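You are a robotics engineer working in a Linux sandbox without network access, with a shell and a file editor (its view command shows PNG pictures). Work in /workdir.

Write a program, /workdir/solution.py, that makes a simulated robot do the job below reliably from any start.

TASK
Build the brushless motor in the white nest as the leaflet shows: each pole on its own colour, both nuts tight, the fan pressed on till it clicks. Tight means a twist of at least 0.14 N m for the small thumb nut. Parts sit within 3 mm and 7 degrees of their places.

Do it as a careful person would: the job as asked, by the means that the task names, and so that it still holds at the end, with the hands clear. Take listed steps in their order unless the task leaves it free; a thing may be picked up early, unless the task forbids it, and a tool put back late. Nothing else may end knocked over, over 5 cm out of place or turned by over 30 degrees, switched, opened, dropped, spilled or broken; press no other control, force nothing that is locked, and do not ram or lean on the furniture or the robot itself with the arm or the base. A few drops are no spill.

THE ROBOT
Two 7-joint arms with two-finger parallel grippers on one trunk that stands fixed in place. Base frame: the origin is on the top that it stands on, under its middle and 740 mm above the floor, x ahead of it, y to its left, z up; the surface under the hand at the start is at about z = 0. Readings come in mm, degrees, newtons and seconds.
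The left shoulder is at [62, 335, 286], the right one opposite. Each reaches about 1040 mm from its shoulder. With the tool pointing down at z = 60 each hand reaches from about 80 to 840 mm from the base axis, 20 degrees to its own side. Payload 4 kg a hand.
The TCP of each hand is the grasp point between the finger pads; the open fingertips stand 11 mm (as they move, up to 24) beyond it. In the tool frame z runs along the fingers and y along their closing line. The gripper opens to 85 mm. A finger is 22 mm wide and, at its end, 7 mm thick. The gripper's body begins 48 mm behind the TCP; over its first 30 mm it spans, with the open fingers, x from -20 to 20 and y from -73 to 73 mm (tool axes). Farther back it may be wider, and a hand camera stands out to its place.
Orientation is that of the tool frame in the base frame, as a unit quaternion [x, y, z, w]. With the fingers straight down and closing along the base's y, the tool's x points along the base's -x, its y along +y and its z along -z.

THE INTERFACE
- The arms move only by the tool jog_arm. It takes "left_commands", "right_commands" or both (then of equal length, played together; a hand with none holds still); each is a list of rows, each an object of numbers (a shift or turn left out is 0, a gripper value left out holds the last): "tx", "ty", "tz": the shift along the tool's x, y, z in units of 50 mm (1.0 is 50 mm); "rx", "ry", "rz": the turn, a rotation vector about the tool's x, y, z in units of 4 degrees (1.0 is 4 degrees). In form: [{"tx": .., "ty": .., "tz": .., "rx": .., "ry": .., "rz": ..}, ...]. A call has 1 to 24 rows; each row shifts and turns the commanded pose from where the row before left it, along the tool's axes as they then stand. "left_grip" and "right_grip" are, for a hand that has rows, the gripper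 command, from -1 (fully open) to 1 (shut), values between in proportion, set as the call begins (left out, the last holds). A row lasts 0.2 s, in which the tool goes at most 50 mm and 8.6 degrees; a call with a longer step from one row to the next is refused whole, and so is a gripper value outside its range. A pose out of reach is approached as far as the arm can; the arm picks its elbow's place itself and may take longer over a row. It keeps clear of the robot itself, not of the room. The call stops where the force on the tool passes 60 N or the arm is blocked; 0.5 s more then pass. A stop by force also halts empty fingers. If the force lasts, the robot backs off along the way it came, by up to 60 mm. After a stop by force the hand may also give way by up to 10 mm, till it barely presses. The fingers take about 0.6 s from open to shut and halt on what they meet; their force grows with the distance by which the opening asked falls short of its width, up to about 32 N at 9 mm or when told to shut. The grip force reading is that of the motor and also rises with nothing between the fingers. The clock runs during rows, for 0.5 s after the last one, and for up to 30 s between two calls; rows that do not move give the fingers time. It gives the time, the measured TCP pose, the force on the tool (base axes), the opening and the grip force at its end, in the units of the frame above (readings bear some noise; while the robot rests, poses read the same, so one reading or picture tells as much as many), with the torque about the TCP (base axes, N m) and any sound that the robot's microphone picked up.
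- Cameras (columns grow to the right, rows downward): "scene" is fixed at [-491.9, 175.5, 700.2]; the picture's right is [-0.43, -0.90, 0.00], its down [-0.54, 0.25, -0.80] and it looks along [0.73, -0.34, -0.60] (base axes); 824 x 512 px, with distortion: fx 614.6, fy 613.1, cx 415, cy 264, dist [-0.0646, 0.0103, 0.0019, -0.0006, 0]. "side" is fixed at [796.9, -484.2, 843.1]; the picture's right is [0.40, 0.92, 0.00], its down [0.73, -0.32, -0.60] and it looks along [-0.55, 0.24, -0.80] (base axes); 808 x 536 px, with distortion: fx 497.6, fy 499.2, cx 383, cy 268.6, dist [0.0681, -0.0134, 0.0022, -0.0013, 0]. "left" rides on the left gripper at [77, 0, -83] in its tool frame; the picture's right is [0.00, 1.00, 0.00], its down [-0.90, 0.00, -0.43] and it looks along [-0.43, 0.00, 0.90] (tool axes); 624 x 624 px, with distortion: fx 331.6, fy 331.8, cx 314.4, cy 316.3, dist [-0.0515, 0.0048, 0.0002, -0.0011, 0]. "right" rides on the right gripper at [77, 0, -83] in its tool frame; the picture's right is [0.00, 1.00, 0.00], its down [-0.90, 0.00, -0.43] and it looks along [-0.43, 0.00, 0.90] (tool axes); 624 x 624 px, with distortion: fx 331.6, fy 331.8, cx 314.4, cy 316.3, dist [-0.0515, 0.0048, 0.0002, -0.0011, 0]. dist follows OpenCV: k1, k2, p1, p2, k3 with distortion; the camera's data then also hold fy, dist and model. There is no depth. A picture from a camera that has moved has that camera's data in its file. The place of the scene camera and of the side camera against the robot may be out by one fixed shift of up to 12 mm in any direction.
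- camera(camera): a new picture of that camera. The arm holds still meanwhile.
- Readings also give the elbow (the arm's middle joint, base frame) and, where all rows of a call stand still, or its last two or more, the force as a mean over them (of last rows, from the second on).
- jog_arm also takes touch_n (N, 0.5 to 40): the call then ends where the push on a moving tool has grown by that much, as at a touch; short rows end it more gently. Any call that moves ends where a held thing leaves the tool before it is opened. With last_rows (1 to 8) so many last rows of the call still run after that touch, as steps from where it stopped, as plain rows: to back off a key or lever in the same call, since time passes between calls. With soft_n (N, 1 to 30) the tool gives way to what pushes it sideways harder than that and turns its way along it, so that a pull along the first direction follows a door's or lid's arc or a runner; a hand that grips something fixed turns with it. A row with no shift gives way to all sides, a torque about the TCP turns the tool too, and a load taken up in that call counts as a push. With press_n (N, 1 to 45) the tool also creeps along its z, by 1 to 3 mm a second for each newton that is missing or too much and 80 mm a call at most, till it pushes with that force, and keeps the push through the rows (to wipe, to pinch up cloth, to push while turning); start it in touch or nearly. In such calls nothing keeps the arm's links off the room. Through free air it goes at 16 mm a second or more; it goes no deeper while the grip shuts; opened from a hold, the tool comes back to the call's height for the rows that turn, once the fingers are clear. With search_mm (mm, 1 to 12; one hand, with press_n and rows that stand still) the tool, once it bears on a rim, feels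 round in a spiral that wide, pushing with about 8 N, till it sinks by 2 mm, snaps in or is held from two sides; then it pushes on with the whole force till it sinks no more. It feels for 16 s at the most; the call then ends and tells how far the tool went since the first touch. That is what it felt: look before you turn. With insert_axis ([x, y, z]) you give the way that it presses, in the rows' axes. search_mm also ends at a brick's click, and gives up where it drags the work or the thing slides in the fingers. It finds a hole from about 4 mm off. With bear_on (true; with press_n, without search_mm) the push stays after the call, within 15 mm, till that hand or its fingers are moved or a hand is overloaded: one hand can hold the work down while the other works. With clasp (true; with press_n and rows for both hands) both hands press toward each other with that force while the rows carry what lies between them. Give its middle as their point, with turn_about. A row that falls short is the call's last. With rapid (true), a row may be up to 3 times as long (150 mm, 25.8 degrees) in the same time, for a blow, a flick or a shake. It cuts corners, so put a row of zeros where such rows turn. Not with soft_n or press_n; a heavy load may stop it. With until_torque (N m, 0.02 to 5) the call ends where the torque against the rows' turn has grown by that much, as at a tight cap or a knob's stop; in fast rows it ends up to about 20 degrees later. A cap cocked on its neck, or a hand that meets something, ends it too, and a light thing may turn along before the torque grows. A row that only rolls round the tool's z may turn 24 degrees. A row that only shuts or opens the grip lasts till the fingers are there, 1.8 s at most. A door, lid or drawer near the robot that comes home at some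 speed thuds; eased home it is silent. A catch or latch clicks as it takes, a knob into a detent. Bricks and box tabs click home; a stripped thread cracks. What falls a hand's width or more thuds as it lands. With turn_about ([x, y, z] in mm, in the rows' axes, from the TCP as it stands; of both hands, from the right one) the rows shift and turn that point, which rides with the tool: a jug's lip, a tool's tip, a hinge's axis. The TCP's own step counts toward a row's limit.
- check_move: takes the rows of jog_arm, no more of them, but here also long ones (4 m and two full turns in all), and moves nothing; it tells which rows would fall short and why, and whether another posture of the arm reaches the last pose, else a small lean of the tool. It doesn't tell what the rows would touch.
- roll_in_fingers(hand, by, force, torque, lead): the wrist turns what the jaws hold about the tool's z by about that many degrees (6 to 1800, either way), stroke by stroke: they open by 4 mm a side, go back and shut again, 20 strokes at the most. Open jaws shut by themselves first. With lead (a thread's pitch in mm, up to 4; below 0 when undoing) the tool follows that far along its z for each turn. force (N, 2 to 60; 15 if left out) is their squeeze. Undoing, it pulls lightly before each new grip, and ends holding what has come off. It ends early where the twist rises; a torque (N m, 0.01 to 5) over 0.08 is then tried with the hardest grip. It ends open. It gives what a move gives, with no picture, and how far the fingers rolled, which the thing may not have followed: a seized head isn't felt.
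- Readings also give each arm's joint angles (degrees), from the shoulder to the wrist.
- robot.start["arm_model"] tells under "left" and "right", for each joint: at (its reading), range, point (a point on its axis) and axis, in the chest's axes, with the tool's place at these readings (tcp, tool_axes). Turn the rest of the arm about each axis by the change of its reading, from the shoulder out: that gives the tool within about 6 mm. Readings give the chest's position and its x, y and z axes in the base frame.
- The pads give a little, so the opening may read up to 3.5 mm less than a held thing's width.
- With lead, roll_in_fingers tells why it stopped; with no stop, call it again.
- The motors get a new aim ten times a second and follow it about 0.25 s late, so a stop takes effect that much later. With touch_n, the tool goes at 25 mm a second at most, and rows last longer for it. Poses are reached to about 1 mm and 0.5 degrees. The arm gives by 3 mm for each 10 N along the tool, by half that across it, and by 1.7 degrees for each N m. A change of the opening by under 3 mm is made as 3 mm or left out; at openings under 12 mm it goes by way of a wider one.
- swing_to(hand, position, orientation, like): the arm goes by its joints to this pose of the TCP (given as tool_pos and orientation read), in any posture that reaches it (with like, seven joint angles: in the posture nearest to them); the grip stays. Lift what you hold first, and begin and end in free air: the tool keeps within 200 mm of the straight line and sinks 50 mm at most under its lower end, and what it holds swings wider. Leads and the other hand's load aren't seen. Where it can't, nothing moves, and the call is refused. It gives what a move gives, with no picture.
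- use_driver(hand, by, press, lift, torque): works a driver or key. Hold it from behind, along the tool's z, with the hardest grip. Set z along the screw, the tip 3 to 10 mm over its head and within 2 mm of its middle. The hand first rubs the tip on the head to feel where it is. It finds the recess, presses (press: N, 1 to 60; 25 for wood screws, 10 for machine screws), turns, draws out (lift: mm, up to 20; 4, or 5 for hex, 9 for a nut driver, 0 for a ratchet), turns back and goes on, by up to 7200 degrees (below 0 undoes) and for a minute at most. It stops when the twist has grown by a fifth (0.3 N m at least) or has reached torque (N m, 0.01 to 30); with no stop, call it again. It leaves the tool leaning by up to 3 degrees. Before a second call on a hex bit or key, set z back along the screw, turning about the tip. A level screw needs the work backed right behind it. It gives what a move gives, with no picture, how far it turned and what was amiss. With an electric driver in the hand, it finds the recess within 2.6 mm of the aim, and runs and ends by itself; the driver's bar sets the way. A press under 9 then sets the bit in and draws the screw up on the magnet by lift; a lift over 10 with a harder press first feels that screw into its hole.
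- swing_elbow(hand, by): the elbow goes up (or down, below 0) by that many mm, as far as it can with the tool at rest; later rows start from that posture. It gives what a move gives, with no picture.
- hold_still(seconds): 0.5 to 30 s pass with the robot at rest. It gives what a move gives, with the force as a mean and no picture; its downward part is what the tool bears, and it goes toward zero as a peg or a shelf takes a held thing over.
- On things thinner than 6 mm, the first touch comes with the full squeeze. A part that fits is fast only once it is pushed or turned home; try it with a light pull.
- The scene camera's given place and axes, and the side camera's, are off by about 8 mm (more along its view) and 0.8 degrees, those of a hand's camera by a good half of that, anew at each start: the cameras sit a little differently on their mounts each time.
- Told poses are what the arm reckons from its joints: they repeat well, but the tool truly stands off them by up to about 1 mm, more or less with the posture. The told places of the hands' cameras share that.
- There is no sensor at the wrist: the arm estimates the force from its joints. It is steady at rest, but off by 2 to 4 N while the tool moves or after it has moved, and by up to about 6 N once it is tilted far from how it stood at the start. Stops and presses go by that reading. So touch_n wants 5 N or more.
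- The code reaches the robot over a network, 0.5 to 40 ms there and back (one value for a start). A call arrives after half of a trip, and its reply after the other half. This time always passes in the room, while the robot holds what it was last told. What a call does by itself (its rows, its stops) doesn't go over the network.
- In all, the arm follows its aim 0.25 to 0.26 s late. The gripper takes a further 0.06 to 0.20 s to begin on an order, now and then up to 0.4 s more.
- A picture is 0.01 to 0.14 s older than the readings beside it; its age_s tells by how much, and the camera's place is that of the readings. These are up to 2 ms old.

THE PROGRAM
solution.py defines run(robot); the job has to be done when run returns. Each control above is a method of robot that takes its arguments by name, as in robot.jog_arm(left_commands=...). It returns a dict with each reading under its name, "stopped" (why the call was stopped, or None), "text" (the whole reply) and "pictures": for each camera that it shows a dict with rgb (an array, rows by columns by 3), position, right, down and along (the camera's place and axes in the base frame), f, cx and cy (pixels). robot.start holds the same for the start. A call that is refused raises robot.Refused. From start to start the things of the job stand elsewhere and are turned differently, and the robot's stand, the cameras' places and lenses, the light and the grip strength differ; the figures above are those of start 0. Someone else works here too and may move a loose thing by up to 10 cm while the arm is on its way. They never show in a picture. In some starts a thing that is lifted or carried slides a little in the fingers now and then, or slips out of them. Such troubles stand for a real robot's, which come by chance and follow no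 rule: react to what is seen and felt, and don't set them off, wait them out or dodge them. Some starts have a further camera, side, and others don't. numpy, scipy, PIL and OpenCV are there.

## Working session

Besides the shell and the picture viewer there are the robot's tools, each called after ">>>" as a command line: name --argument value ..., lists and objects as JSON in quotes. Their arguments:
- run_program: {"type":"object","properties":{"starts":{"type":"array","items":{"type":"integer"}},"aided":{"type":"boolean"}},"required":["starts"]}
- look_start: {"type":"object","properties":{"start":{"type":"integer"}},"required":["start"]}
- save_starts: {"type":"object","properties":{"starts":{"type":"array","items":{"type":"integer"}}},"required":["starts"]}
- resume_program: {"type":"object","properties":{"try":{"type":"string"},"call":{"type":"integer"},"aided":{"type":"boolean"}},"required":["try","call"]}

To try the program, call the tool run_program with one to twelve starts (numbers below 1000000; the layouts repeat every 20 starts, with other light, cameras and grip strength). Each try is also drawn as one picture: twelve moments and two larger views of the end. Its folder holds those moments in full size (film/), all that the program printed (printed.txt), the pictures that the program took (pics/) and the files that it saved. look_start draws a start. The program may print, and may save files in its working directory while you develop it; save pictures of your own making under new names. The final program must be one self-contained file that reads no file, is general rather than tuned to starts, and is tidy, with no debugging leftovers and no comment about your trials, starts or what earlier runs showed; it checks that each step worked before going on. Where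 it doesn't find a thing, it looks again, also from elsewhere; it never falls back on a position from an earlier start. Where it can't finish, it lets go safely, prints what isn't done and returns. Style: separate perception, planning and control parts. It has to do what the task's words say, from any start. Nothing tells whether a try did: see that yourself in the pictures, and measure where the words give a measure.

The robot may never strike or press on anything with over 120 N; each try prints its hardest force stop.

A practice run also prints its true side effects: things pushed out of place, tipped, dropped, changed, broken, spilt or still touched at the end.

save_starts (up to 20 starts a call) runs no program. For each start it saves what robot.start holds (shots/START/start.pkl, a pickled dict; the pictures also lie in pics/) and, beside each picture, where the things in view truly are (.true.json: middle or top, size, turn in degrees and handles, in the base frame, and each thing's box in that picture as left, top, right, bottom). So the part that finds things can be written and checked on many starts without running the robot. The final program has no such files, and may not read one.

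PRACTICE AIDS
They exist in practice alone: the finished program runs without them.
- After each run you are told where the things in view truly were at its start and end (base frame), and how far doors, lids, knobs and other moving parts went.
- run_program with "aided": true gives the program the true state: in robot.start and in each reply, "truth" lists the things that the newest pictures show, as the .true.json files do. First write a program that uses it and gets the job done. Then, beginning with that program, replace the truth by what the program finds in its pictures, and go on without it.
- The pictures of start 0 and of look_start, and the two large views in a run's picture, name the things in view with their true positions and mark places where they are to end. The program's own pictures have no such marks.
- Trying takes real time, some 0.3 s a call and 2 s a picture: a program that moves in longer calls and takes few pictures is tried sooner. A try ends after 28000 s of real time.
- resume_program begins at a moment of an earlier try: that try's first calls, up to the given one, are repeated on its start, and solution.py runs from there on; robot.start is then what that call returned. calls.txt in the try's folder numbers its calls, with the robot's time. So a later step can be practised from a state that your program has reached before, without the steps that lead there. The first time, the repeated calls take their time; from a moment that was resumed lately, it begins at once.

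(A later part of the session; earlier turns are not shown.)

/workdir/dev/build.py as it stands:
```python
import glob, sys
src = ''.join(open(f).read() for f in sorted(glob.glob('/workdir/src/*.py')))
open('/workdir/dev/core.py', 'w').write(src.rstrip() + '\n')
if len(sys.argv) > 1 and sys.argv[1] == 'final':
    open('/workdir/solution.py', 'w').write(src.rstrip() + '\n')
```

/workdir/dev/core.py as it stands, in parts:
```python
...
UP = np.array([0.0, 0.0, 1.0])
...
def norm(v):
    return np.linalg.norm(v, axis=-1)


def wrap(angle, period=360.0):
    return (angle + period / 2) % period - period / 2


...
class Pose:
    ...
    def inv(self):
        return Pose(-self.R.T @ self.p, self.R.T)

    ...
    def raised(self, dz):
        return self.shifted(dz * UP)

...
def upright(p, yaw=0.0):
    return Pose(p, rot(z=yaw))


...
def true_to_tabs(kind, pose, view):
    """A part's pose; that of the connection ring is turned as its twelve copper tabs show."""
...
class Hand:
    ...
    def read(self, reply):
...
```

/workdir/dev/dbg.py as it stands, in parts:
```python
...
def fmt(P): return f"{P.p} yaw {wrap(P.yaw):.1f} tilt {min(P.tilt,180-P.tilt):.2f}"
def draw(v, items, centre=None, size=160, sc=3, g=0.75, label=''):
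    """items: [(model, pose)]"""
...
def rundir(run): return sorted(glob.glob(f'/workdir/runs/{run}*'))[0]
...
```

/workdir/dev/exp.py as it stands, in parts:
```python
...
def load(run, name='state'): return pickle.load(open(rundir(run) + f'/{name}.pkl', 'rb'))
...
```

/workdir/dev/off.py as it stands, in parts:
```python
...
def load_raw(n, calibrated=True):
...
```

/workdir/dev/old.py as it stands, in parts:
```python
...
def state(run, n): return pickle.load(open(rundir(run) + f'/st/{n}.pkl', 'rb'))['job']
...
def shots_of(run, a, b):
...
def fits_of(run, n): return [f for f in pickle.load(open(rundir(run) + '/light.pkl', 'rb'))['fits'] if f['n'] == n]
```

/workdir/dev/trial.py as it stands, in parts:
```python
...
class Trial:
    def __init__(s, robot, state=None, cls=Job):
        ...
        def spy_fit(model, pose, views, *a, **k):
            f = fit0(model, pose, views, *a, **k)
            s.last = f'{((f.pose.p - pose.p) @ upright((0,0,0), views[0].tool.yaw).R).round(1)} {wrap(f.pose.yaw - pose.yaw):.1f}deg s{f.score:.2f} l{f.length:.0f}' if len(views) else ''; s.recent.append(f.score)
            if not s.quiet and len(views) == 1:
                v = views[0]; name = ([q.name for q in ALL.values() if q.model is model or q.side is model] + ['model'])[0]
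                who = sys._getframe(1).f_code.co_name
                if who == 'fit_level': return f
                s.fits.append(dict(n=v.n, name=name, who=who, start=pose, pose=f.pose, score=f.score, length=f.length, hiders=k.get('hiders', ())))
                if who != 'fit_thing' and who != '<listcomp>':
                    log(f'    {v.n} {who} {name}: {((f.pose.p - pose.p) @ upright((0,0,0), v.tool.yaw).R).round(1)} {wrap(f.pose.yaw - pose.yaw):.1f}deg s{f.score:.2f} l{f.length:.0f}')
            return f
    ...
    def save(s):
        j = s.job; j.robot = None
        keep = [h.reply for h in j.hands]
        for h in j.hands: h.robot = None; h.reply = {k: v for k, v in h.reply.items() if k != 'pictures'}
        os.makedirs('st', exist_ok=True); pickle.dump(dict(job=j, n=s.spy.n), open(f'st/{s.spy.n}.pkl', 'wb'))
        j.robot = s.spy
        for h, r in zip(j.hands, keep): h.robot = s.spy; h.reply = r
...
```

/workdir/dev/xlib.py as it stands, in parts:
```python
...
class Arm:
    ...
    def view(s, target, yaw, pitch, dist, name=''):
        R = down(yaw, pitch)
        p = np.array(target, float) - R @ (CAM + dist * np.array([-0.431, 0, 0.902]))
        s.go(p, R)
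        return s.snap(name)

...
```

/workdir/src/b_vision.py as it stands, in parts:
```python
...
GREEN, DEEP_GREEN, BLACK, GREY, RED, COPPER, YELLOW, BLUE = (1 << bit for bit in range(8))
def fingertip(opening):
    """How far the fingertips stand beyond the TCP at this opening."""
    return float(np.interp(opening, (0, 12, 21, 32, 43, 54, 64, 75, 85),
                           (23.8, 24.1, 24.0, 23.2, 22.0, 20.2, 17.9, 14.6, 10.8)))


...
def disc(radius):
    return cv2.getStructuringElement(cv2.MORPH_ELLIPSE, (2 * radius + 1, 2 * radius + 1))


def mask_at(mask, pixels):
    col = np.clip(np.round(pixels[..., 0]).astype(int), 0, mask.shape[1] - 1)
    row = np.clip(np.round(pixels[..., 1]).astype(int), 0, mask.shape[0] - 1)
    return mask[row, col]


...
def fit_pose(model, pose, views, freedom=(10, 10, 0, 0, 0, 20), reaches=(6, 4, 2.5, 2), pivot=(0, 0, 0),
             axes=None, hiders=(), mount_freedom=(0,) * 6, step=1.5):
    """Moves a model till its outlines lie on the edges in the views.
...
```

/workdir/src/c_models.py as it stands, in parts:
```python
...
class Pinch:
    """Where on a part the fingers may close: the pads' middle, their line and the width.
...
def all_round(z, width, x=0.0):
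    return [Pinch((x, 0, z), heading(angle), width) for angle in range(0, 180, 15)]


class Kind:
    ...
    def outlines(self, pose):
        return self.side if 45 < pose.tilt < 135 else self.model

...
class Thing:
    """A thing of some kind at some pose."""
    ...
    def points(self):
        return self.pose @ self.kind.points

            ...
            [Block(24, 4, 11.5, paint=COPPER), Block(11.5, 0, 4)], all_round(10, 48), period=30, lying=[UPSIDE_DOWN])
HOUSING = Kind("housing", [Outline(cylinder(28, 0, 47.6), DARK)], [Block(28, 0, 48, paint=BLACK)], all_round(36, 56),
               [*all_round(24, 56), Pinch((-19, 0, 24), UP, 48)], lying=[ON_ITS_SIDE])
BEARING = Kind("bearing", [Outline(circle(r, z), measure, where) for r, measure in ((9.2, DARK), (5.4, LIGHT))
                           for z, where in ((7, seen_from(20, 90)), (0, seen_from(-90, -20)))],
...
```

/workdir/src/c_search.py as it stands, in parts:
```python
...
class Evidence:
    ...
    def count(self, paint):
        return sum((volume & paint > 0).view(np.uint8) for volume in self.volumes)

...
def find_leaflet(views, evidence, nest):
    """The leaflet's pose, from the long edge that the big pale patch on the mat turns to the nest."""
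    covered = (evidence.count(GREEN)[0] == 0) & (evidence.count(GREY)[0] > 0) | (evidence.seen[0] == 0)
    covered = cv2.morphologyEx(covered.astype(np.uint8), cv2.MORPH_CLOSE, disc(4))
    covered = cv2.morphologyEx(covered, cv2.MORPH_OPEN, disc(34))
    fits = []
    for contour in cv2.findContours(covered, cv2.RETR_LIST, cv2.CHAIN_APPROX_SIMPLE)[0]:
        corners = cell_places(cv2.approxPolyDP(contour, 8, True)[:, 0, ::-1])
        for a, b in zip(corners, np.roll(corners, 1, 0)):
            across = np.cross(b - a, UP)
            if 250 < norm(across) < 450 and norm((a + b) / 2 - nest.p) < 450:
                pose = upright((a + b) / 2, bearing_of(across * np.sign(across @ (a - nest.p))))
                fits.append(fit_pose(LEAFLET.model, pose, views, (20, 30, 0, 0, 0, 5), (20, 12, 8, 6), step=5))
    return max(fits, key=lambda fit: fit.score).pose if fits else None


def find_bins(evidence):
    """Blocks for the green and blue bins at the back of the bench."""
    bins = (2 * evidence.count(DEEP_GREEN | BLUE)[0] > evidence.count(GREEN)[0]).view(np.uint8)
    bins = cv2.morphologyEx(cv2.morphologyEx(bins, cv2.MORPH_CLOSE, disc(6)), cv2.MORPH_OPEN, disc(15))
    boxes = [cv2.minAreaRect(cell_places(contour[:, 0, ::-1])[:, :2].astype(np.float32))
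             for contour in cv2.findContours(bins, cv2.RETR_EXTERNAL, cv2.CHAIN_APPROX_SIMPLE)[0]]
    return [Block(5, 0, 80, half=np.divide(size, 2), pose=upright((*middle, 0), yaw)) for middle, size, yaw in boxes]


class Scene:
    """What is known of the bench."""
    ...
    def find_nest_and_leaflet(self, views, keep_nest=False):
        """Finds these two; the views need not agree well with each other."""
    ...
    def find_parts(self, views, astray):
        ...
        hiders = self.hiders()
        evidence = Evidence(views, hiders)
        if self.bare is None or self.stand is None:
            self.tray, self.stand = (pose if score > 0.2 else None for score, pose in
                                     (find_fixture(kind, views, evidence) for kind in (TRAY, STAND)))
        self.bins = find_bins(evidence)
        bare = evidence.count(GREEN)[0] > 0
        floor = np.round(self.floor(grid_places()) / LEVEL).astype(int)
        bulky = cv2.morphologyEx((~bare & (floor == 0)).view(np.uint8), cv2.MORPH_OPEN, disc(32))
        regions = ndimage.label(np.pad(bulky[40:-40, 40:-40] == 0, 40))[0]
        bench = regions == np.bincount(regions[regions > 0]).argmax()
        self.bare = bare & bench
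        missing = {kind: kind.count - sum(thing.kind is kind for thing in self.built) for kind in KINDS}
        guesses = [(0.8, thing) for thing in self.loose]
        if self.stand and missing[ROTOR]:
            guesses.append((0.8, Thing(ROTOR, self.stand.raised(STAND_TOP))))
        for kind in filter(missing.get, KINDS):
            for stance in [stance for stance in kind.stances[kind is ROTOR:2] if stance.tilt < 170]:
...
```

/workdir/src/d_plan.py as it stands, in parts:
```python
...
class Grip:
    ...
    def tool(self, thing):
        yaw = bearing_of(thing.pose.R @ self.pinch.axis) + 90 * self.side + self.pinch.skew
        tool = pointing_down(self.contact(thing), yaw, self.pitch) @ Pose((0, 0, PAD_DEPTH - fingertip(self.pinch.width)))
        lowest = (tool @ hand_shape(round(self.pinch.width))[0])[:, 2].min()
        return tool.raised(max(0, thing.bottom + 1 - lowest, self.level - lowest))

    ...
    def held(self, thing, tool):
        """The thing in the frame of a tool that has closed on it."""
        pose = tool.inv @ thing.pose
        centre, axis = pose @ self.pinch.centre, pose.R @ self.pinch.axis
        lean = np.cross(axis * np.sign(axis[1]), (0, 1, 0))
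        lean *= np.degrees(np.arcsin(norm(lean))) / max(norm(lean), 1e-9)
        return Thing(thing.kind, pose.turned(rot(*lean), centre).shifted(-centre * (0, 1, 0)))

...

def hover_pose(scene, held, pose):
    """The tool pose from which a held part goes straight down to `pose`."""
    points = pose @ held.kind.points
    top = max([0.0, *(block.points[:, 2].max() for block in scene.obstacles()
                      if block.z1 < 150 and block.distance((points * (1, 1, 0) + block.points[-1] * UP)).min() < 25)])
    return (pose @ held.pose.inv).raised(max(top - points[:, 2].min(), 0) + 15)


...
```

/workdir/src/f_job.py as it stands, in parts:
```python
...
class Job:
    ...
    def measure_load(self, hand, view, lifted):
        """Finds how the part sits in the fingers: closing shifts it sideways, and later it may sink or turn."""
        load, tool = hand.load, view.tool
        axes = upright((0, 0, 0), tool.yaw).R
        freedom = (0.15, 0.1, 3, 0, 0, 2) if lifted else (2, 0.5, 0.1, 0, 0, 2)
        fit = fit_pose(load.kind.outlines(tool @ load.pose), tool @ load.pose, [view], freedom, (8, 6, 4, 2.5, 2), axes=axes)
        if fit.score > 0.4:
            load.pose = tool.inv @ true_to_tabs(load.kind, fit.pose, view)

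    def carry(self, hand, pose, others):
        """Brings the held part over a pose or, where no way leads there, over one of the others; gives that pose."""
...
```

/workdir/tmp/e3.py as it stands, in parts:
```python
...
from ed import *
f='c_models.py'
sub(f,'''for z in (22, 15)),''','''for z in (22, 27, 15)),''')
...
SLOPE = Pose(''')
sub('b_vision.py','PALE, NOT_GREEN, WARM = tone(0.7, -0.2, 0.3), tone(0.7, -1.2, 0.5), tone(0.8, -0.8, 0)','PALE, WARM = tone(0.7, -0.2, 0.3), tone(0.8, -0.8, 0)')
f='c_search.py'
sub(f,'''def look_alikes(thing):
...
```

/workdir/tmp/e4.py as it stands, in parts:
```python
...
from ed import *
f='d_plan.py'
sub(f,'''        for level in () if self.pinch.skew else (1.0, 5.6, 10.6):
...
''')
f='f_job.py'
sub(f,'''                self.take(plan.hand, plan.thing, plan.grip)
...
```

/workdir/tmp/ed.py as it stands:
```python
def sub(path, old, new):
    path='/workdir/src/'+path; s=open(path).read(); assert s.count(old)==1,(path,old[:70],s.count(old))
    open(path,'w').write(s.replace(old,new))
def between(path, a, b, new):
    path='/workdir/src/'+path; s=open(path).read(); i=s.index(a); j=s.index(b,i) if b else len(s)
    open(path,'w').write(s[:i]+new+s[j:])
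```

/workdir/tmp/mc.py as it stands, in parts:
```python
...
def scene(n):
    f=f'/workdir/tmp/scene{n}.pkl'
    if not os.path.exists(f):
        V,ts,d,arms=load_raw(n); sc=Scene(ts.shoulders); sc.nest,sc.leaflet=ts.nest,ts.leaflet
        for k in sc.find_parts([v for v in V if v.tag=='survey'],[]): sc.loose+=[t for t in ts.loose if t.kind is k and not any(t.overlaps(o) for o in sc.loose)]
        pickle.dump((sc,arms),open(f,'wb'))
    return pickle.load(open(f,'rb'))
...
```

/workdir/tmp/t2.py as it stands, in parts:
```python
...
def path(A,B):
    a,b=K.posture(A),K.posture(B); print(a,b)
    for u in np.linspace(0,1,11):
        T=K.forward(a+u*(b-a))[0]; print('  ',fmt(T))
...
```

View /workdir/tmp/a.png

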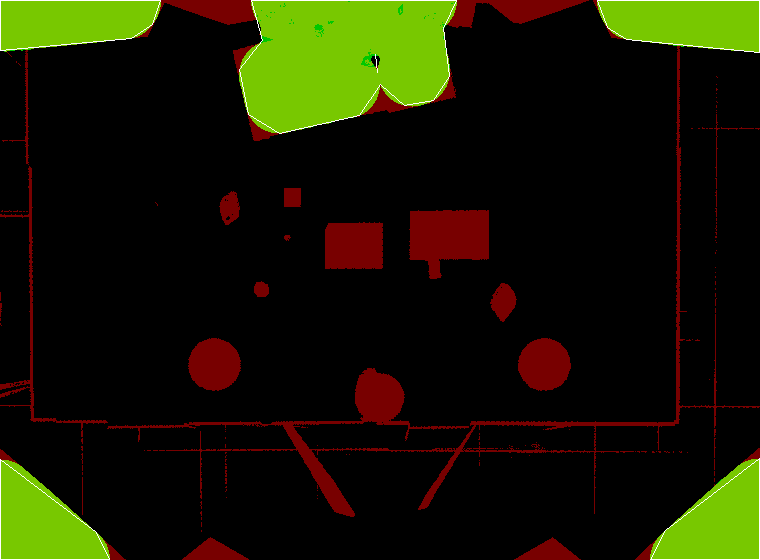

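```bash
cd /workdir && python3 - <<'EOF'
import sys; sys.path.insert(0,'/workdir/tmp')
from ed import *
sub('c_search.py','''    covered = (evidence.count(GREEN)[0] == 0) & (evidence.count(GREY)[0] > 0) | (evidence.seen[0] == 0)
    covered = cv2.morphologyEx(covered.astype(np.uint8), cv2.MORPH_CLOSE, disc(4))
    covered = cv2.morphologyEx(covered, cv2.MORPH_OPEN, disc(34))
''','''    covered = (evidence.count(GREEN)[0] == 0) & (evidence.count(GREY)[0] > 0) | (evidence.seen[0] == 0)
    covered = smoothed(smoothed(covered, 4, 12), 12, 34)
''')
sub('c_search.py','''    bins = (2 * evidence.count(DEEP_GREEN | BLUE)[0] > evidence.count(GREEN)[0]).view(np.uint8)
    bins = cv2.morphologyEx(cv2.morphologyEx(bins, cv2.MORPH_CLOSE, disc(6)), cv2.MORPH_OPEN, disc(15))
''','''    bins = smoothed(2 * evidence.count(DEEP_GREEN | BLUE)[0] > evidence.count(GREEN)[0], 6, 15)
''')
sub('c_search.py','''        bulky = cv2.morphologyEx((~bare & (floor == 0)).view(np.uint8), cv2.MORPH_OPEN, disc(32))
''','''        bulky = smoothed(~bare & (floor == 0), 0, 32)
''')
sub('b_vision.py','''def mask_at(mask, pixels):''','''def smoothed(mask, hole, speck):
    """A mask without the holes, and then without the specks, of up to these radii."""
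    return cv2.morphologyEx(cv2.morphologyEx(mask.astype(np.uint8), cv2.MORPH_CLOSE, disc(hole)), cv2.MORPH_OPEN, disc(speck))


def mask_at(mask, pixels):''')
sub('f_job.py','''        load, tool = hand.load, view.tool
        axes = upright((0, 0, 0), tool.yaw).R
        freedom = (0.15, 0.1, 3, 0, 0, 2) if lifted else (2, 0.5, 0.1, 0, 0, 2)
        fit = fit_pose(load.kind.outlines(tool @ load.pose), tool @ load.pose, [view], freedom, (8, 6, 4, 2.5, 2), axes=axes)
        if fit.score > 0.4:
''','''        load, tool = hand.load, view.tool
        pose, axes = tool @ load.pose, upright((0, 0, 0), tool.yaw).R
        freedom = (0.15, 0.1, 3, 0, 0, 2) if lifted else (2, 0.5, 0.1, 0, 0, 2)
        fits = [fit_pose(load.kind.outlines(pose), pose.raised(-sunk), [view], freedom, (8, 6, 4, 2.5, 2), axes=axes)
                for sunk in np.arange(0, overlap(load) if lifted else 1, 5)]
        fit = max(fits, key=lambda fit: fit.score + 0.15 * (fit is fits[0]))
        if fit.score > 0.4:
''')
sub('d_plan.py','''def hover_pose(scene, held, pose):''','''def overlap(held):
    """About how far a held part reaches in between the pads; it can sink no more than that and stay."""
    return np.clip(fingertip(held.kind.width) - held.points[:, 2].min(), 1, 30)


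def hover_pose(scene, held, pose):''')
sub('d_plan.py','''raised(max(top - points[:, 2].min(), 0) + 15)''','''raised(max(top - points[:, 2].min(), 0) + max(overlap(held), 15))''')
sub('c_models.py','''all_round(36, 56),
               [*all_round(24, 56), Pinch((-19, 0, 24), UP, 48)], lying''','''all_round(24, 56),
               [*all_round(36, 56), Pinch((-19, 0, 24), UP, 48)], lying''')
EOF
python3 dev/build.py
cat > tmp/y4.py <<'EOF'
import sys; sys.path.insert(0,'/workdir/tmp')
from why import *
from old import *
from off import load_raw
V=shots_of('042_start214',0,40)
for v in V: v.mount.true=v.mount.told
sc=Scene(state('042_start214',40).scene.shoulders); sc.nest=upright((300,48,0)); sc.find_nest_and_leaflet(V,True); print(214,sc.leaflet and fmt(sc.leaflet))
for n in range(60,80):
    V,ts,d,arms=load_raw(n); S=[v for v in V if v.tag=='survey']
    for v in S: v.mount.true=v.mount.told
    sc=Scene(ts.shoulders); sc.nest=ts.nest; sc.find_nest_and_leaflet(S,True)
    print(n,None if sc.leaflet is None else ((sc.leaflet.p-ts.leaflet.p)[:2].round().tolist(),round(wrap(sc.leaflet.yaw-ts.leaflet.yaw))),end='; ',flush=True)
EOF
cat > tmp/y5.py <<'EOF'
import sys; sys.path.insert(0,'/workdir/tmp')
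from why import *
from old import *
# replay every lifted measure_load of some runs with the new rule
import types
for run in sys.argv[1:]:
    L=pickle.load(open(rundir(run)+'/light.pkl','rb')); V={v.n:v for v in shots_of(run,0,9999)}; first=None; out=[]
    seen=set()
    for f in L['fits']:
        if f['who']!='measure_load' or f['name'] not in ALL: continue
        kind=ALL[f['name']]; v=V[f['n']]
        if f['start'].p[2]<30 and f['start'].tilt<5 and not f['name']=='rotor' or f['n'] in seen: continue
        seen.add(f['n'])
        h=types.SimpleNamespace(load=Thing(kind,v.tool.inv@f['start']))
        Job.measure_load(None,h,v,True); dz=(v.tool@h.load.pose).p[2]-f['start'].p[2]; old=f['pose'].p[2]-f['start'].p[2] if f['score']>0.4 else 0
        if abs(dz-old)>0.7: out.append(f"{f['n']} {f['name']} old {old:.1f} s{f['score']:.2f} new {dz:.1f}")
    print(run,len(seen),out,flush=True)
EOF
(timeout 550 python3 tmp/y4.py > tmp/y4.out 2>&1 &); timeout 550 python3 tmp/y5.py 042_start201 042_start204 042_start209 042_start213 042_start214 042_start217; sleep 20; cat tmp/y4.out
```

```text
042_start201 16 []
042_start204 30 ['362 housing old 0.0 s0.04 new -16.3', '368 housing old 0.0 s0.03 new -16.6', '374 housing old 0.0 s0.04 new -16.1', '386 housing old 0.0 s0.03 new -15.9', '392 housing old 0.0 s0.03 new -16.4', '398 housing old 0.0 s0.05 new -15.8', '410 housing old -13.2 s0.40 new -15.5']
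042_start209 16 []
042_start213 21 []
042_start214 24 []
042_start217 20 ['233 yellow pole old 0.0 s0.57 new 2.1']
214 [546.57  46.75   0.  ] yaw 13.6 tilt 0.00
60 ([4.0, -1.0], 0); 61 ([-4.0, -1.0], 0); 62 ([-3.0, -0.0], 0); 63 ([0.0, -1.0], 1); 64 ([-2.0, -1.0], -1); 65 ([-3.0, 6.0], 0); 66 ([1.0, -4.0], 0); 67 ([-4.0, -1.0], 0); 68 ([-2.0, 2.0], 0); 69 ([2.0, 5.0], -1); 70 ([-0.0, 3.0], 0); 71 ([-3.0, 3.0], -1); 72 ([1.0, -2.0], -1); 73 ([0.0, 1.0], 0); 74 ([-2.0, 2.0], -1); 75 ([0.0, -6.0], 0); 76 ([-6.0, 1.0], -1); 77 ([-5.0, -2.0], 0); 78 ([4.0, -8.0], 2); 79 ([6.0, -2.0], 1); 
```

```bash
cd /workdir && cat > tmp/y6.py <<'EOF'
import sys; sys.path.insert(0,'/workdir/tmp')
from why import *
from old import *
run='042_start204'; ims=[]
for n in (340,344,350,380):
    v=shots_of(run,n,n)[0]; f=[f for f in fits_of(run,n) if f['who']=='measure_load'][0]; pose=f['start']; axes=upright((0,0,0),v.tool.yaw).R
    fits=[fit_pose(HOUSING.model,pose.raised(-s),[v],(0.15,0.1,3,0,0,2),(8,6,4,2.5,2),axes=axes) for s in (0,5,10,15,20)]
    print(n,overlap(Thing(HOUSING,v.tool.inv@pose)),[(round(q.pose.p[2]-pose.p[2],1),round(q.score,2)) for q in fits],[(t['centre'],t['tilt']) for t in v.truth if 'housing' in t['name']],pose@(0,0,24))
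    q=fit_pose(HOUSING.model,pose.raised(-15),[v],(2,0.1,3,0,8,2),(8,6,4,2.5,2),axes=axes); print('  free',(q.pose.p-pose.p)@axes,q.pose.tilt,q.score)
    ims.append(draw(v,[(HOUSING.model,max(fits,key=lambda f:f.score).pose)],size=300,sc=2,g=0.5))
save(ims,2)
EOF
python3 tmp/y6.py
```

```text
340 18.56027809054851 [(np.float64(0.2), 0.98), (np.float64(0.2), 0.98), (np.float64(0.2), 0.98), (np.float64(0.2), 0.98), (np.float64(-19.0), 0.24)] [([383.0, 450.0, 24.0], 0)] [382.55 449.54  23.72]
  free [-0.07 -0.13  0.21] 0.05191336271140138 0.9776951672862454
344 18.68848012700632 [(np.float64(3.3), 0.18), (np.float64(-2.8), 0.12), (np.float64(-17.2), 0.39), (np.float64(-17.2), 0.38), (np.float64(-17.2), 0.38)] [([299.0, 47.0, 138.0], 0)] [299.26  49.75 153.05]
  free [ -2.28  -0.02 -15.19] 0.25654963768309136 0.9595588235294118
350 18.688480127006304 [(np.float64(1.8), 0.06), (np.float64(-16.7), 0.38), (np.float64(-16.7), 0.38), (np.float64(-16.7), 0.38), (np.float64(-16.7), 0.37)] [([300.0, 49.0, 66.0], 1)] [299.56  51.13  81.05]
  free [ -1.71  -0.05 -15.13] 0.9636169849561654 0.8933823529411765
380 18.688480127006304 [(np.float64(2.0), 0.05), (np.float64(-13.2), 0.02), (np.float64(-17.1), 0.35), (np.float64(-17.2), 0.35), (np.float64(-17.2), 0.35)] [([300.0, 51.0, 66.0], 0)] [300.26  53.75  80.55]
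  free [ -2.59  -0.   -15.05] 0.31545382698348223 0.8717948717948718
```

View /workdir/tmp/a.png

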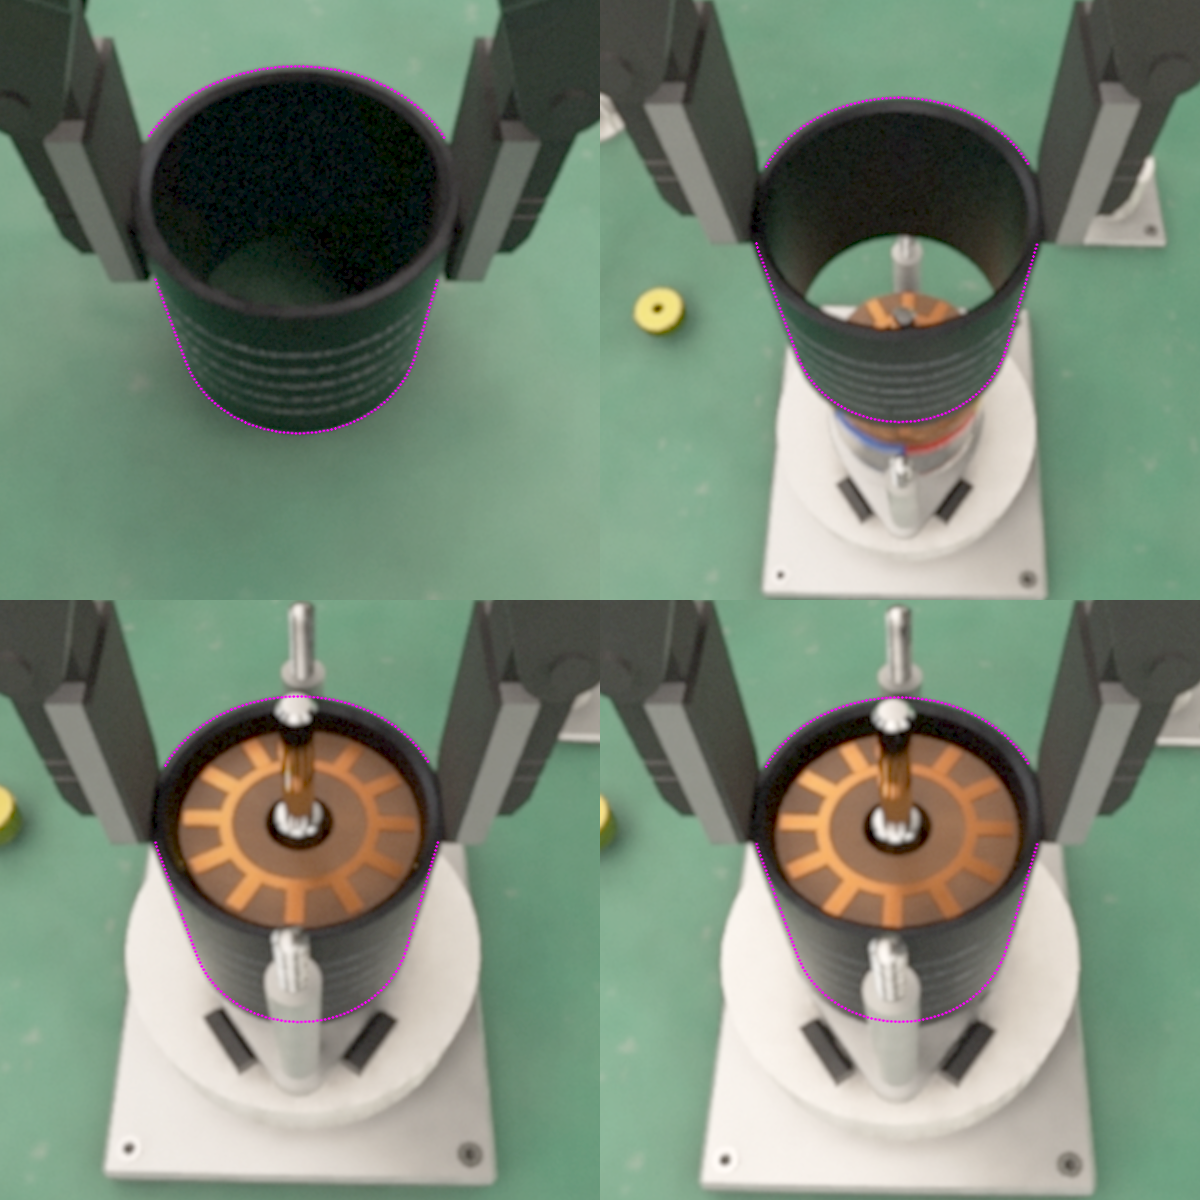

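```bash
cd /workdir && python3 - <<'EOF'
import sys; sys.path.insert(0,'/workdir/tmp')
from ed import *
between('f_job.py','''        freedom = (0.15, 0.1, 3, 0, 0, 2) if lifted''','''        fit = max(fits, key=lambda fit: fit.score + 0.15''','''        starts = [(pose, (0.15, 0.1, 3, 0, 0, 2) if lifted else (2, 0.5, 0.1, 0, 0, 2))]
        starts += [(pose.raised(-sunk), (1.5, 0.1, 3, 0, 0, 2)) for sunk in np.arange(0, overlap(load), 5) if lifted]
        fits = [fit_pose(load.kind.outlines(pose), start, [view], freedom, (8, 6, 4, 2.5, 2), axes=axes) for start, freedom in starts]
''')
EOF
grep -n "def measure_load" -A14 src/f_job.py; python3 dev/build.py; python3 - <<'EOF'
import re
s=open('/workdir/tmp/y5.py').read()
s=s.replace("if abs(dz-old)>0.7: out.append(f\"{f['n']} {f['name']} old {old:.1f} s{f['score']:.2f} new {dz:.1f}\")",
"""new=(v.tool@h.load.pose).p; oldp=f['pose'].p if f['score']>0.4 else f['start'].p; ax=upright((0,0,0),v.tool.yaw).R
        if norm(new-oldp)>0.4:
            t=min((t for t in v.truth if f['name'].split()[-1] in t['name']),key=lambda t:norm(np.array(t['centre'])-new),default=None)
            out.append(f"\\n  {f['n']} {f['name']} old {((oldp-f['start'].p)@ax).round(1)} s{f['score']:.2f} new {((new-f['start'].p)@ax).round(1)} truth {t and ((np.array(t['centre'])-Thing(kind,f['start']).middle)@ax).round(1)}")""").replace("print(run,len(seen),out,flush=True)","print(run,len(seen),*out,flush=True)")
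open('/workdir/tmp/y5.py','w').write(s)
EOF
ls runs | grep -E "^0(38|40)"; (timeout 550 python3 tmp/y5.py 040_start181 040_start183 040_start184 040_start189 040_start191 040_start193 > tmp/y5.out 2>&1 &) ; timeout 550 python3 tmp/y5.py 042_start201 042_start204 042_start209 042_start213 042_start214 042_start217; sleep 5; cat tmp/y5.out
```

```text
208:    def measure_load(self, hand, view, lifted):
209-        """Finds how the part sits in the fingers: closing shifts it sideways, and later it may sink or turn."""
210-        load, tool = hand.load, view.tool
211-        pose, axes = tool @ load.pose, upright((0, 0, 0), tool.yaw).R
212-        starts = [(pose, (0.15, 0.1, 3, 0, 0, 2) if lifted else (2, 0.5, 0.1, 0, 0, 2))]
213-        starts += [(pose.raised(-sunk), (1.5, 0.1, 3, 0, 0, 2)) for sunk in np.arange(0, overlap(load), 5) if lifted]
214-        fits = [fit_pose(load.kind.outlines(pose), start, [view], freedom, (8, 6, 4, 2.5, 2), axes=axes) for start, freedom in starts]
215-        fit = max(fits, key=lambda fit: fit.score + 0.15 * (fit is fits[0]))
216-        if fit.score > 0.4:
217-            load.pose = tool.inv @ true_to_tabs(load.kind, fit.pose, view)
218-
219-    def carry(self, hand, pose, others):
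220-        """Brings the held part over a pose or, where no way leads there, over one of the others; gives that pose."""
221-        for _ in range(6):
222-            if pose := pose or easiest_end(self.scene, hand, others):
038_start148
038_start150
038_start154
038_start155
038_start158
038_start159
040_start181
040_start183
040_start184
040_start189
040_start191
040_start193
042_start201 16 
  84 front flange old [ 0.1 -0.  -0.4] s0.51 new [ 1.7 -0.1 -2. ] truth [ 0.2  0.3 -0.2] 
  248 rotor old [ 0.3  0.  -0. ] s0.94 new [0.  0.  0.6] truth [-0.7  0.9  0.2]
042_start204 30 
  86 front flange old [ 0.1 -0.1 -0.2] s0.54 new [ 2.  -0.1 -2.1] truth [ 0.9 -0.9 -0.8] 
  279 rotor old [ 0.2 -0.  -0. ] s0.93 new [ 0.  -0.   0.4] truth [-0.2  0.2 -0. ] 
  344 housing old [0. 0. 0.] s0.18 new [ -2.3  -0.  -15.2] truth [ -2.8   0.3 -15.1] 
  350 housing old [0. 0. 0.] s0.06 new [ -1.8  -0.  -15.3] truth [ -2.1  -0.4 -15.1] 
  356 housing old [0. 0. 0.] s0.03 new [ -1.8   0.  -15.3] truth [ -1.9  -0.5 -15.4] 
  362 housing old [0. 0. 0.] s0.04 new [ -1.2  -0.  -15.6] truth [ -1.7   0.2 -14.8] 
  368 housing old [0. 0. 0.] s0.03 new [ -1.8  -0.1 -15.2] truth [ -2.7   0.1 -15.1] 
  374 housing old [0. 0. 0.] s0.04 new [ -1.1  -0.  -15.5] truth [ -2.   -0.4 -14.5] 
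  380 housing old [0. 0. 0.] s0.05 new [ -2.5  -0.  -15. ] truth [ -2.8   0.3 -14.6] 
  386 housing old [0. 0. 0.] s0.03 new [ -0.7  -0.  -15.6] truth [ -1.7  -0.7 -14.4] 
  392 housing old [0. 0. 0.] s0.03 new [ -1.7  -0.  -15.1] truth [ -2.7  -0.3 -14.1] 
  398 housing old [0. 0. 0.] s0.05 new [ -0.5   0.1 -15.5] truth [ -1.8   0.4 -14.8] 
  404 housing old [0. 0. 0.] s0.06 new [ -2.    0.  -14.9] truth [ -2.9  -0.4 -14.8] 
  410 housing old [ -0.2  -0.1 -13.2] s0.40 new [  0.3  -0.  -15.7] truth [ -0.7  -0.1 -14. ] 
  416 housing old [-0.3  0.  -2.4] s0.64 new [-0.9 -0.1 -1.8] truth [-2.3  0.4 -1.2]
042_start209 16 
  106 front flange old [ 0.2 -0.  -0.2] s0.56 new [ 1.6 -0.1 -1.7] truth [ 0.3  0.3 -0.4] 
  273 rotor old [0.2 0.  0. ] s0.90 new [0.  0.  0.5] truth [-0.9 -0.2 -0. ]
042_start213 21 
  85 front flange old [ 0.1  0.  -0.2] s0.56 new [ 1.8  0.1 -2.1] truth [ 0.2  0.1 -0.2]
042_start214 24 
  124 front flange old [ 0.2 -0.  -0.3] s0.63 new [ 1.5 -0.1 -1.8] truth [-0.1  0.3  1. ] 
  633 rotor old [0.3 0.1 0. ] s0.89 new [-0.   0.   0.7] truth [-0.1  0.3 -0.4]
042_start217 20 
  84 front flange old [ 0.1 -0.  -0.3] s0.56 new [ 1.5 -0.  -1.8] truth [-0.2 -0.6  0.2] 
  233 yellow pole old [ 3.6 -0.   0. ] s0.57 new [-4.8 -0.  -0.4] truth [-6.1 -0.6 -0.2]
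040_start181 11 
  84 front flange old [ 0.2  0.  -0.3] s0.55 new [ 1.7  0.  -2.1] truth [-1.2  0.8  0.5] 
  260 rotor old [ 0.7 -0.1  0. ] s0.92 new [ 0.  -0.   1.6] truth [-0.7  0.9  0.1] 
  319 rotor old [-0.2 -0.2 -0. ] s0.50 new [ 0.3 -0.1 -0.8] truth [-0.8  0.1 -0.2]
040_start183 6 
  83 front flange old [ 0.1  0.  -0.2] s0.48 new [ 2.5  0.  -2.7] truth [ 1.3  0.9 -0.4]
040_start184 21 
  86 front flange old [ 0.1  0.1 -0.9] s0.45 new [ 2.1 -0.  -3. ] truth [ 0.5 -0.3 -0.1] 
  163 front flange old [-0.2  0.3 -0. ] s0.92 new [ 0.   0.  -0.5] truth [-0.7  0.3 -0.5] 
  188 front flange old [ 0.1 -0.  -0.2] s0.53 new [ 2.3 -0.1 -2.8] truth [ 0.3 -0.2 -0.1] 
  255 red pole old [0.9 0.4 0. ] s0.86 new [0.  0.  0.7] truth [ 1.4  1.3 -0.1] 
  440 yellow pole old [0. 0. 0.] s0.00 new [-0.  -0.  -2.4] truth [ 0.3 -0.5 -2.5] 
  460 yellow pole old [3.3 0.1 0. ] s0.85 new [0.  0.  2.2] truth [ 1.8 -0.1  0.1] 
  509 rotor old [ 0.9  0.2 -0. ] s0.93 new [0.1 0.1 1.8] truth [-0.3  0.5 -0.4] 
  605 connection ring old [-0.4  0.2  0. ] s0.43 new [-4.   0.   1.4] truth [-1.3 -0.4  0.5]
040_start189 19 
  105 front flange old [ 0.1 -0.  -0.2] s0.55 new [ 1.9  0.  -2.2] truth [ 0.9 -0.3 -0.4] 
  272 rotor old [0.6 0.  0. ] s0.91 new [0.  0.  1.3] truth [ 0.   0.6 -0.1] 
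  403 rotor old [0. 0. 0.] s0.29 new [-0.1 -0.  -0.5] truth [-0.8 -0.  -0.2] 
  838 fan old [ 0.  -0.   0.1] s0.57 new [ 2.   0.  -3.8] truth [ 0.2  0.1 -0.3]
040_start191 17 
  84 front flange old [ 0.2  0.1 -0.3] s0.58 new [ 1.6  0.1 -1.9] truth [-0.1  0.1  0.4] 
  377 rotor old [ 0.1 -0.   0. ] s0.88 new [-0.  -0.   0.4] truth [-0.1 -0.1 -0.2] 
  567 rotor old [-0.6 -0.3 -0. ] s0.53 new [-0.  -0.1 -1.1] truth [-0.7 -0.2 -0.2]
```

```bash
cd /workdir && python3 - <<'EOF'
import sys; sys.path.insert(0,'/workdir/tmp')
from ed import *
between('f_job.py','''        load, tool = hand.load, view.tool
        pose, axes''','''    def carry(''','''        def fit_from(sunk, *freedom):
            return fit_pose(load.kind.outlines(pose), pose.raised(-sunk), [view], (*freedom, 0, 0, 2), (8, 6, 4, 2.5, 2),
                            axes=upright((0, 0, 0), view.tool.yaw).R)

        load, pose = hand.load, view.tool @ hand.load.pose
        fit, enough = fit_from(0, 0.15, 0.1, 3) if lifted else fit_from(0, 2, 0.5, 0.1), 0.4
        if lifted and fit.score < 0.35:     # it has slid a long way
            fits = [fit_from(sunk, 1.5, 0.1, 3) for sunk in np.arange(0, overlap(load), 5)]
            fit, enough = max(fits, key=lambda fit: fit.score), 0.55
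        if fit.score > enough:
            load.pose = view.tool.inv @ true_to_tabs(load.kind, fit.pose, view)

''')
EOF
python3 dev/build.py; sed -i "s/who = sys._getframe(1).f_code.co_name/who = sys._getframe(1).f_code.co_name.replace('fit_from', 'measure_load')/" dev/trial.py; timeout 550 python3 tmp/y5.py 042_start204 042_start213 042_start214 | cut -c1-110 | head -30; sed -n '/--- 285/,/--- 490/p' runs/042_start214/log.txt | grep -v inspect | cut -c1-190; sed -n '/^43[0-9] \|^44[0-3] /p' runs/042_start214/moves.txt | cut -c1-120
```

```text
042_start204 30 
  279 rotor old [ 0.2 -0.  -0. ] s0.93 new [ 0.  -0.   0.4] truth [-0.2  0.2 -0. ] 
  344 housing old [0. 0. 0.] s0.18 new [ -2.3  -0.  -15.2] truth [ -2.8   0.3 -15.1] 
  350 housing old [0. 0. 0.] s0.06 new [ -1.8  -0.  -15.3] truth [ -2.1  -0.4 -15.1] 
  356 housing old [0. 0. 0.] s0.03 new [ -1.8   0.  -15.3] truth [ -1.9  -0.5 -15.4] 
  362 housing old [0. 0. 0.] s0.04 new [ -1.2  -0.  -15.6] truth [ -1.7   0.2 -14.8] 
  368 housing old [0. 0. 0.] s0.03 new [ -1.8  -0.1 -15.2] truth [ -2.7   0.1 -15.1] 
  374 housing old [0. 0. 0.] s0.04 new [ -1.1  -0.  -15.5] truth [ -2.   -0.4 -14.5] 
  380 housing old [0. 0. 0.] s0.05 new [ -2.5  -0.  -15. ] truth [ -2.8   0.3 -14.6] 
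  386 housing old [0. 0. 0.] s0.03 new [ -0.7  -0.  -15.6] truth [ -1.7  -0.7 -14.4] 
  392 housing old [0. 0. 0.] s0.03 new [ -1.7  -0.  -15.1] truth [ -2.7  -0.3 -14.1] 
  398 housing old [0. 0. 0.] s0.05 new [ -0.5   0.1 -15.5] truth [ -1.8   0.4 -14.8] 
  404 housing old [0. 0. 0.] s0.06 new [ -2.    0.  -14.9] truth [ -2.9  -0.4 -14.8]
042_start213 21
042_start214 24 
  633 rotor old [0.3 0.1 0. ] s0.89 new [-0.   0.   0.7] truth [-0.1  0.3 -0.4]
--- 285 t577 red pole l [ 313. -339.   18.] pitch 0 lev1 w12/28 c14
    288 look red pole: [ 0.2  0.6 -0. ] 2deg s1.00 l122 truth-est [ 0.6 -0.  -0.2] dyaw 0 tilt 0
    294 width 12.0
    295 measure_load red pole: [-0.1 -0.1 -0. ] -0.3deg s0.90 l63
  ! 297 swing l  at [ 362.  -171.7  145.8] F [-0.9 -0.2  1.2] w 0.0 t 595.5 stopped (left hand): the held thing left the tool; the commanded pose is now the measured  
PRINT 297 Trouble: the red pole slipped out of the fingers
FREE 297
parts 343 missing [] lying [('yellow pole', array([ 247., -109.,    6.])), ('red pole', array([ 421., -188.,   18.]))]
--- 343 t697 red pole l [ 421. -188.   18.] -> stop [470. -82.   6.] tilt 90 pitch -20 lev1 w24/40 c63
    350 look red pole: [ 0.4  0.2 -0.1] 1deg s0.72 l184 truth-est [-0.2  0.3  0. ] dyaw 0 tilt 180
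    356 width 24.1
    357 measure_load red pole: [ 0.1  0.2 -0. ] -1.0deg s0.85 l196
    363 measure_load red pole: [-0.  -0.  -1.6] -2.8deg s0.62 l207
    367 feel hit [470.6 -91.8  20.7] F[-4. -1.  6.]
--- 370 t774 red pole l [ 470. -100.    6.] -> stop [ 470. -100.    0.] tilt 0 pitch -20 lev1 w24/40 c22
    376 look red pole: [1.4 0.1 0.1] 2deg s1.00 l130 truth-est [ 0.1 -0.1  0. ] dyaw 0 tilt 90
    382 width 10.0
PRINT 382 Trouble: the fingers did not close on the red pole
FREE 382
parts 429 missing [] lying [('red pole', array([ 402., -142.,    6.])), ('yellow pole', array([ 247., -109.,    6.]))]
--- 429 t908 red pole r [ 402. -142.    6.] -> stop [450.   0.   0.] tilt 0 pitch -20 lev1 w24/40 c40
    432 look red pole: [0.6 0.7 0. ] 1deg s1.00 l122 truth-est [-0.4 -0.   0.1] dyaw 0 tilt 90
    438 width 24.1
    439 measure_load red pole: [0.3 0.  0. ] 0.1deg s1.00 l122
  ! 443 swing r  at [ 661.  -236.6  215.5] F [-4.4  0.2  2.1] w 10.0 t 958.9 stopped (right hand): the held thing left the tool; the commanded pose is now the measured thud
PRINT 443 Trouble: the red pole slipped out of the fingers
FREE 443
parts 490 missing [] lying [('yellow pole', array([ 247., -109.,    6.])), ('red pole', array([ 669., -176.,    6.]))]
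--- 490 t1055 yellow pole l [ 247. -109.    6.] -> stop [ 130. -140.    0.] tilt 0 pitch -30 lev1 w24/40 c30
430 jog_a r {'right_grip': 0.06} at [299.5  50.4 200. ] F [-0.1 -2.5 -1.5] w 40.0 t 938.6  
431 swing r  at [ 404.  -171.9   68.4] F [-0.9 -1.8  0.3] w 40.0 t 945.6  
433 jog_a r  at [ 405.  -171.1   68.1] F [-1.8 -2.4  0. ] w 40.0 t 946.4  
434 jog_a r {'touch_n': 8} at [ 403.4 -156.1   28.2] F [-0.9 -1.   1.5] w 40.0 t 948.6  
435 jog_a r  at [ 403.3 -156.1   28.4] F [-0.9 -1.   1.3] w 40.0 t 949.3  
436 jog_a r  at [ 403.5 -156.    26.9] F [-1.7 -0.5  0.6] w 40.0 t 950.1  
437 jog_a r  at [ 403.8 -155.8   25.3] F [-1.6  0.6  1.1] w 40.0 t 950.8  
438 jog_a r {'right_grip': 0.76} at [ 403.7 -156.    26.7] F [-2.6  0.1  2.7] w 24.1 t 951.9  
440 jog_a r  at [ 403.1 -156.3   39.2] F [-1.9 -1.1 -3.3] w 24.1 t 952.6  
441 jog_a r  at [ 403.9 -167.    67.4] F [-1.8 -2.3  0.2] w 24.1 t 954.3  
442 swing r  at [ 551.  -260.9  104.8] F [-2.2 -1.  -0.4] w 24.1 t 956.8  
443 swing r  at [ 661.  -236.6  215.5] F [-4.4  0.2  2.1] w 10.0 t 958.9 stopped (right hand): the held thing left the t
```

```bash
cd /workdir && sed -n '/^37[0-9] \|^38[0-3] /p' runs/042_start214/moves.txt | cut -c1-120; cat > tmp/y7.py <<'EOF'
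import sys; sys.path.insert(0,'/workdir/tmp')
from why import *
from old import *
ims=[]
for run,ns in (('042_start214',(376,432,439)),('042_start217',(217,220,233,251))):
  for n in ns:
    v=shots_of(run,n,n)[0]; fs=fits_of(run,n); f=max(fs,key=lambda f:f['score']); k=ALL[f['name']]
    print(run,n,f['name'],'x axis',f['pose'].R[:,0].round(2),'z',f['pose'].R[:,2].round(2),[round(f['score'],2) for f in fs],[(t['centre'],t['yaw'],t['tilt']) for t in v.truth if f['name'].split()[0] in t['name'] and t['tilt']>20])
    ims.append(draw(v,[(k.model,f['pose'])],centre=f['pose']@(0,0,18),size=200,sc=1.9,label=str(n)))
save(ims,4)
EOF
python3 tmp/y7.py
```

```text
370 jog_a l  at [468.8 -54.2  34.5] F [-3.9 -0.8  2.2] w 36.4 t 773.9  
371 jog_a l {'left_grip': 0.06} at [468.7 -54.5  34.2] F [-4.  -0.8  2.2] w 40.4 t 780.3  
372 jog_a l  at [469.1 -52.7  93.1] F [-4.  -2.5  2.8] w 40.4 t 782.7  
373 swing l  at [553.1  34.7 164.2] F [-2.  -2.7  2. ] w 40.4 t 786.7  
374 swing l  at [235.1 138.4 260.2] F [ 1.4 -1.9 -1. ] w 40.4 t 790.8  
375 swing l  at [ 470.  -120.1   71.3] F [ 1.  -1.2  0.4] w 40.4 t 795.0  
377 jog_a l  at [ 472.5 -120.6   72.5] F [ 0.7 -1.2  0.8] w 40.4 t 795.9  
378 jog_a l {'touch_n': 8} at [ 472.2 -102.4   28.1] F [ 1.  -2.4  1. ] w 40.4 t 798.3  
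379 jog_a l  at [ 472.1 -102.7   28.2] F [ 1.  -2.1  1.1] w 40.4 t 799.0  
380 jog_a l  at [ 471.8 -103.    26.8] F [ 0.2 -2.5  0.6] w 40.4 t 799.7  
381 jog_a l  at [ 472.1 -103.4   25.2] F [ 1.3 -1.8  2.2] w 40.4 t 800.4  
382 jog_a l {'left_grip': 0.76} at [ 472.  -103.8   26.7] F [ 0.9 -0.4  2.6] w 10.0 t 801.5  
383 jog_a l  at [ 472.1 -103.8   26.7] F [ 1.1 -0.2  2.6] w 10.0 t 802.5  
042_start214 376 red pole x axis [-0.  0.  1.] z [ 0.03 -1.    0.  ] [1.0, 0.52, 0.32, 0.59, 0.37, 0.13, 0.18, 0.23] [([472.0, -100.0, 6.0], 92.0, 90)]
042_start214 432 red pole x axis [0. 0. 1.] z [ 0.09 -1.    0.  ] [1.0, 0.56, 0.3, 0.62, 0.36, 0.23, 0.22, 0.24] [([402.0, -141.0, 6.0], 95.0, 90)]
042_start214 439 red pole x axis [-0. -0.  1.] z [ 0.08 -1.   -0.  ] [1.0] [([403.0, -142.0, 6.0], -170.0, 90)]
042_start217 217 yellow pole x axis [-0.  0.  1.] z [0.78 0.62 0.  ] [0.58, 0.52, 0.4, 0.54, 0.37, 0.22, 0.25, 0.26] [([285.0, 16.0, 6.0], 37.0, 90)]
042_start217 220 yellow pole x axis [-0.  0.  1.] z [0.8  0.59 0.  ] [0.84, 0.53, 0.33, 0.67, 0.15, 0.33, 0.21, 0.09] [([285.0, 16.0, 6.0], 37.0, 90)]
042_start217 233 yellow pole x axis [0. 0. 1.] z [ 0.78  0.62 -0.  ] [0.57] [([285.0, 16.0, 6.0], 18.0, 90)]
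042_start217 251 yellow pole x axis [ 0. -0.  1.] z [-0.47 -0.88  0.  ] [0.26, 0.34, 0.15, 0.39, 0.24, 0.13, 0.12, 0.13] [([139.0, -4.0, 6.0], -113.0, 90)]
```

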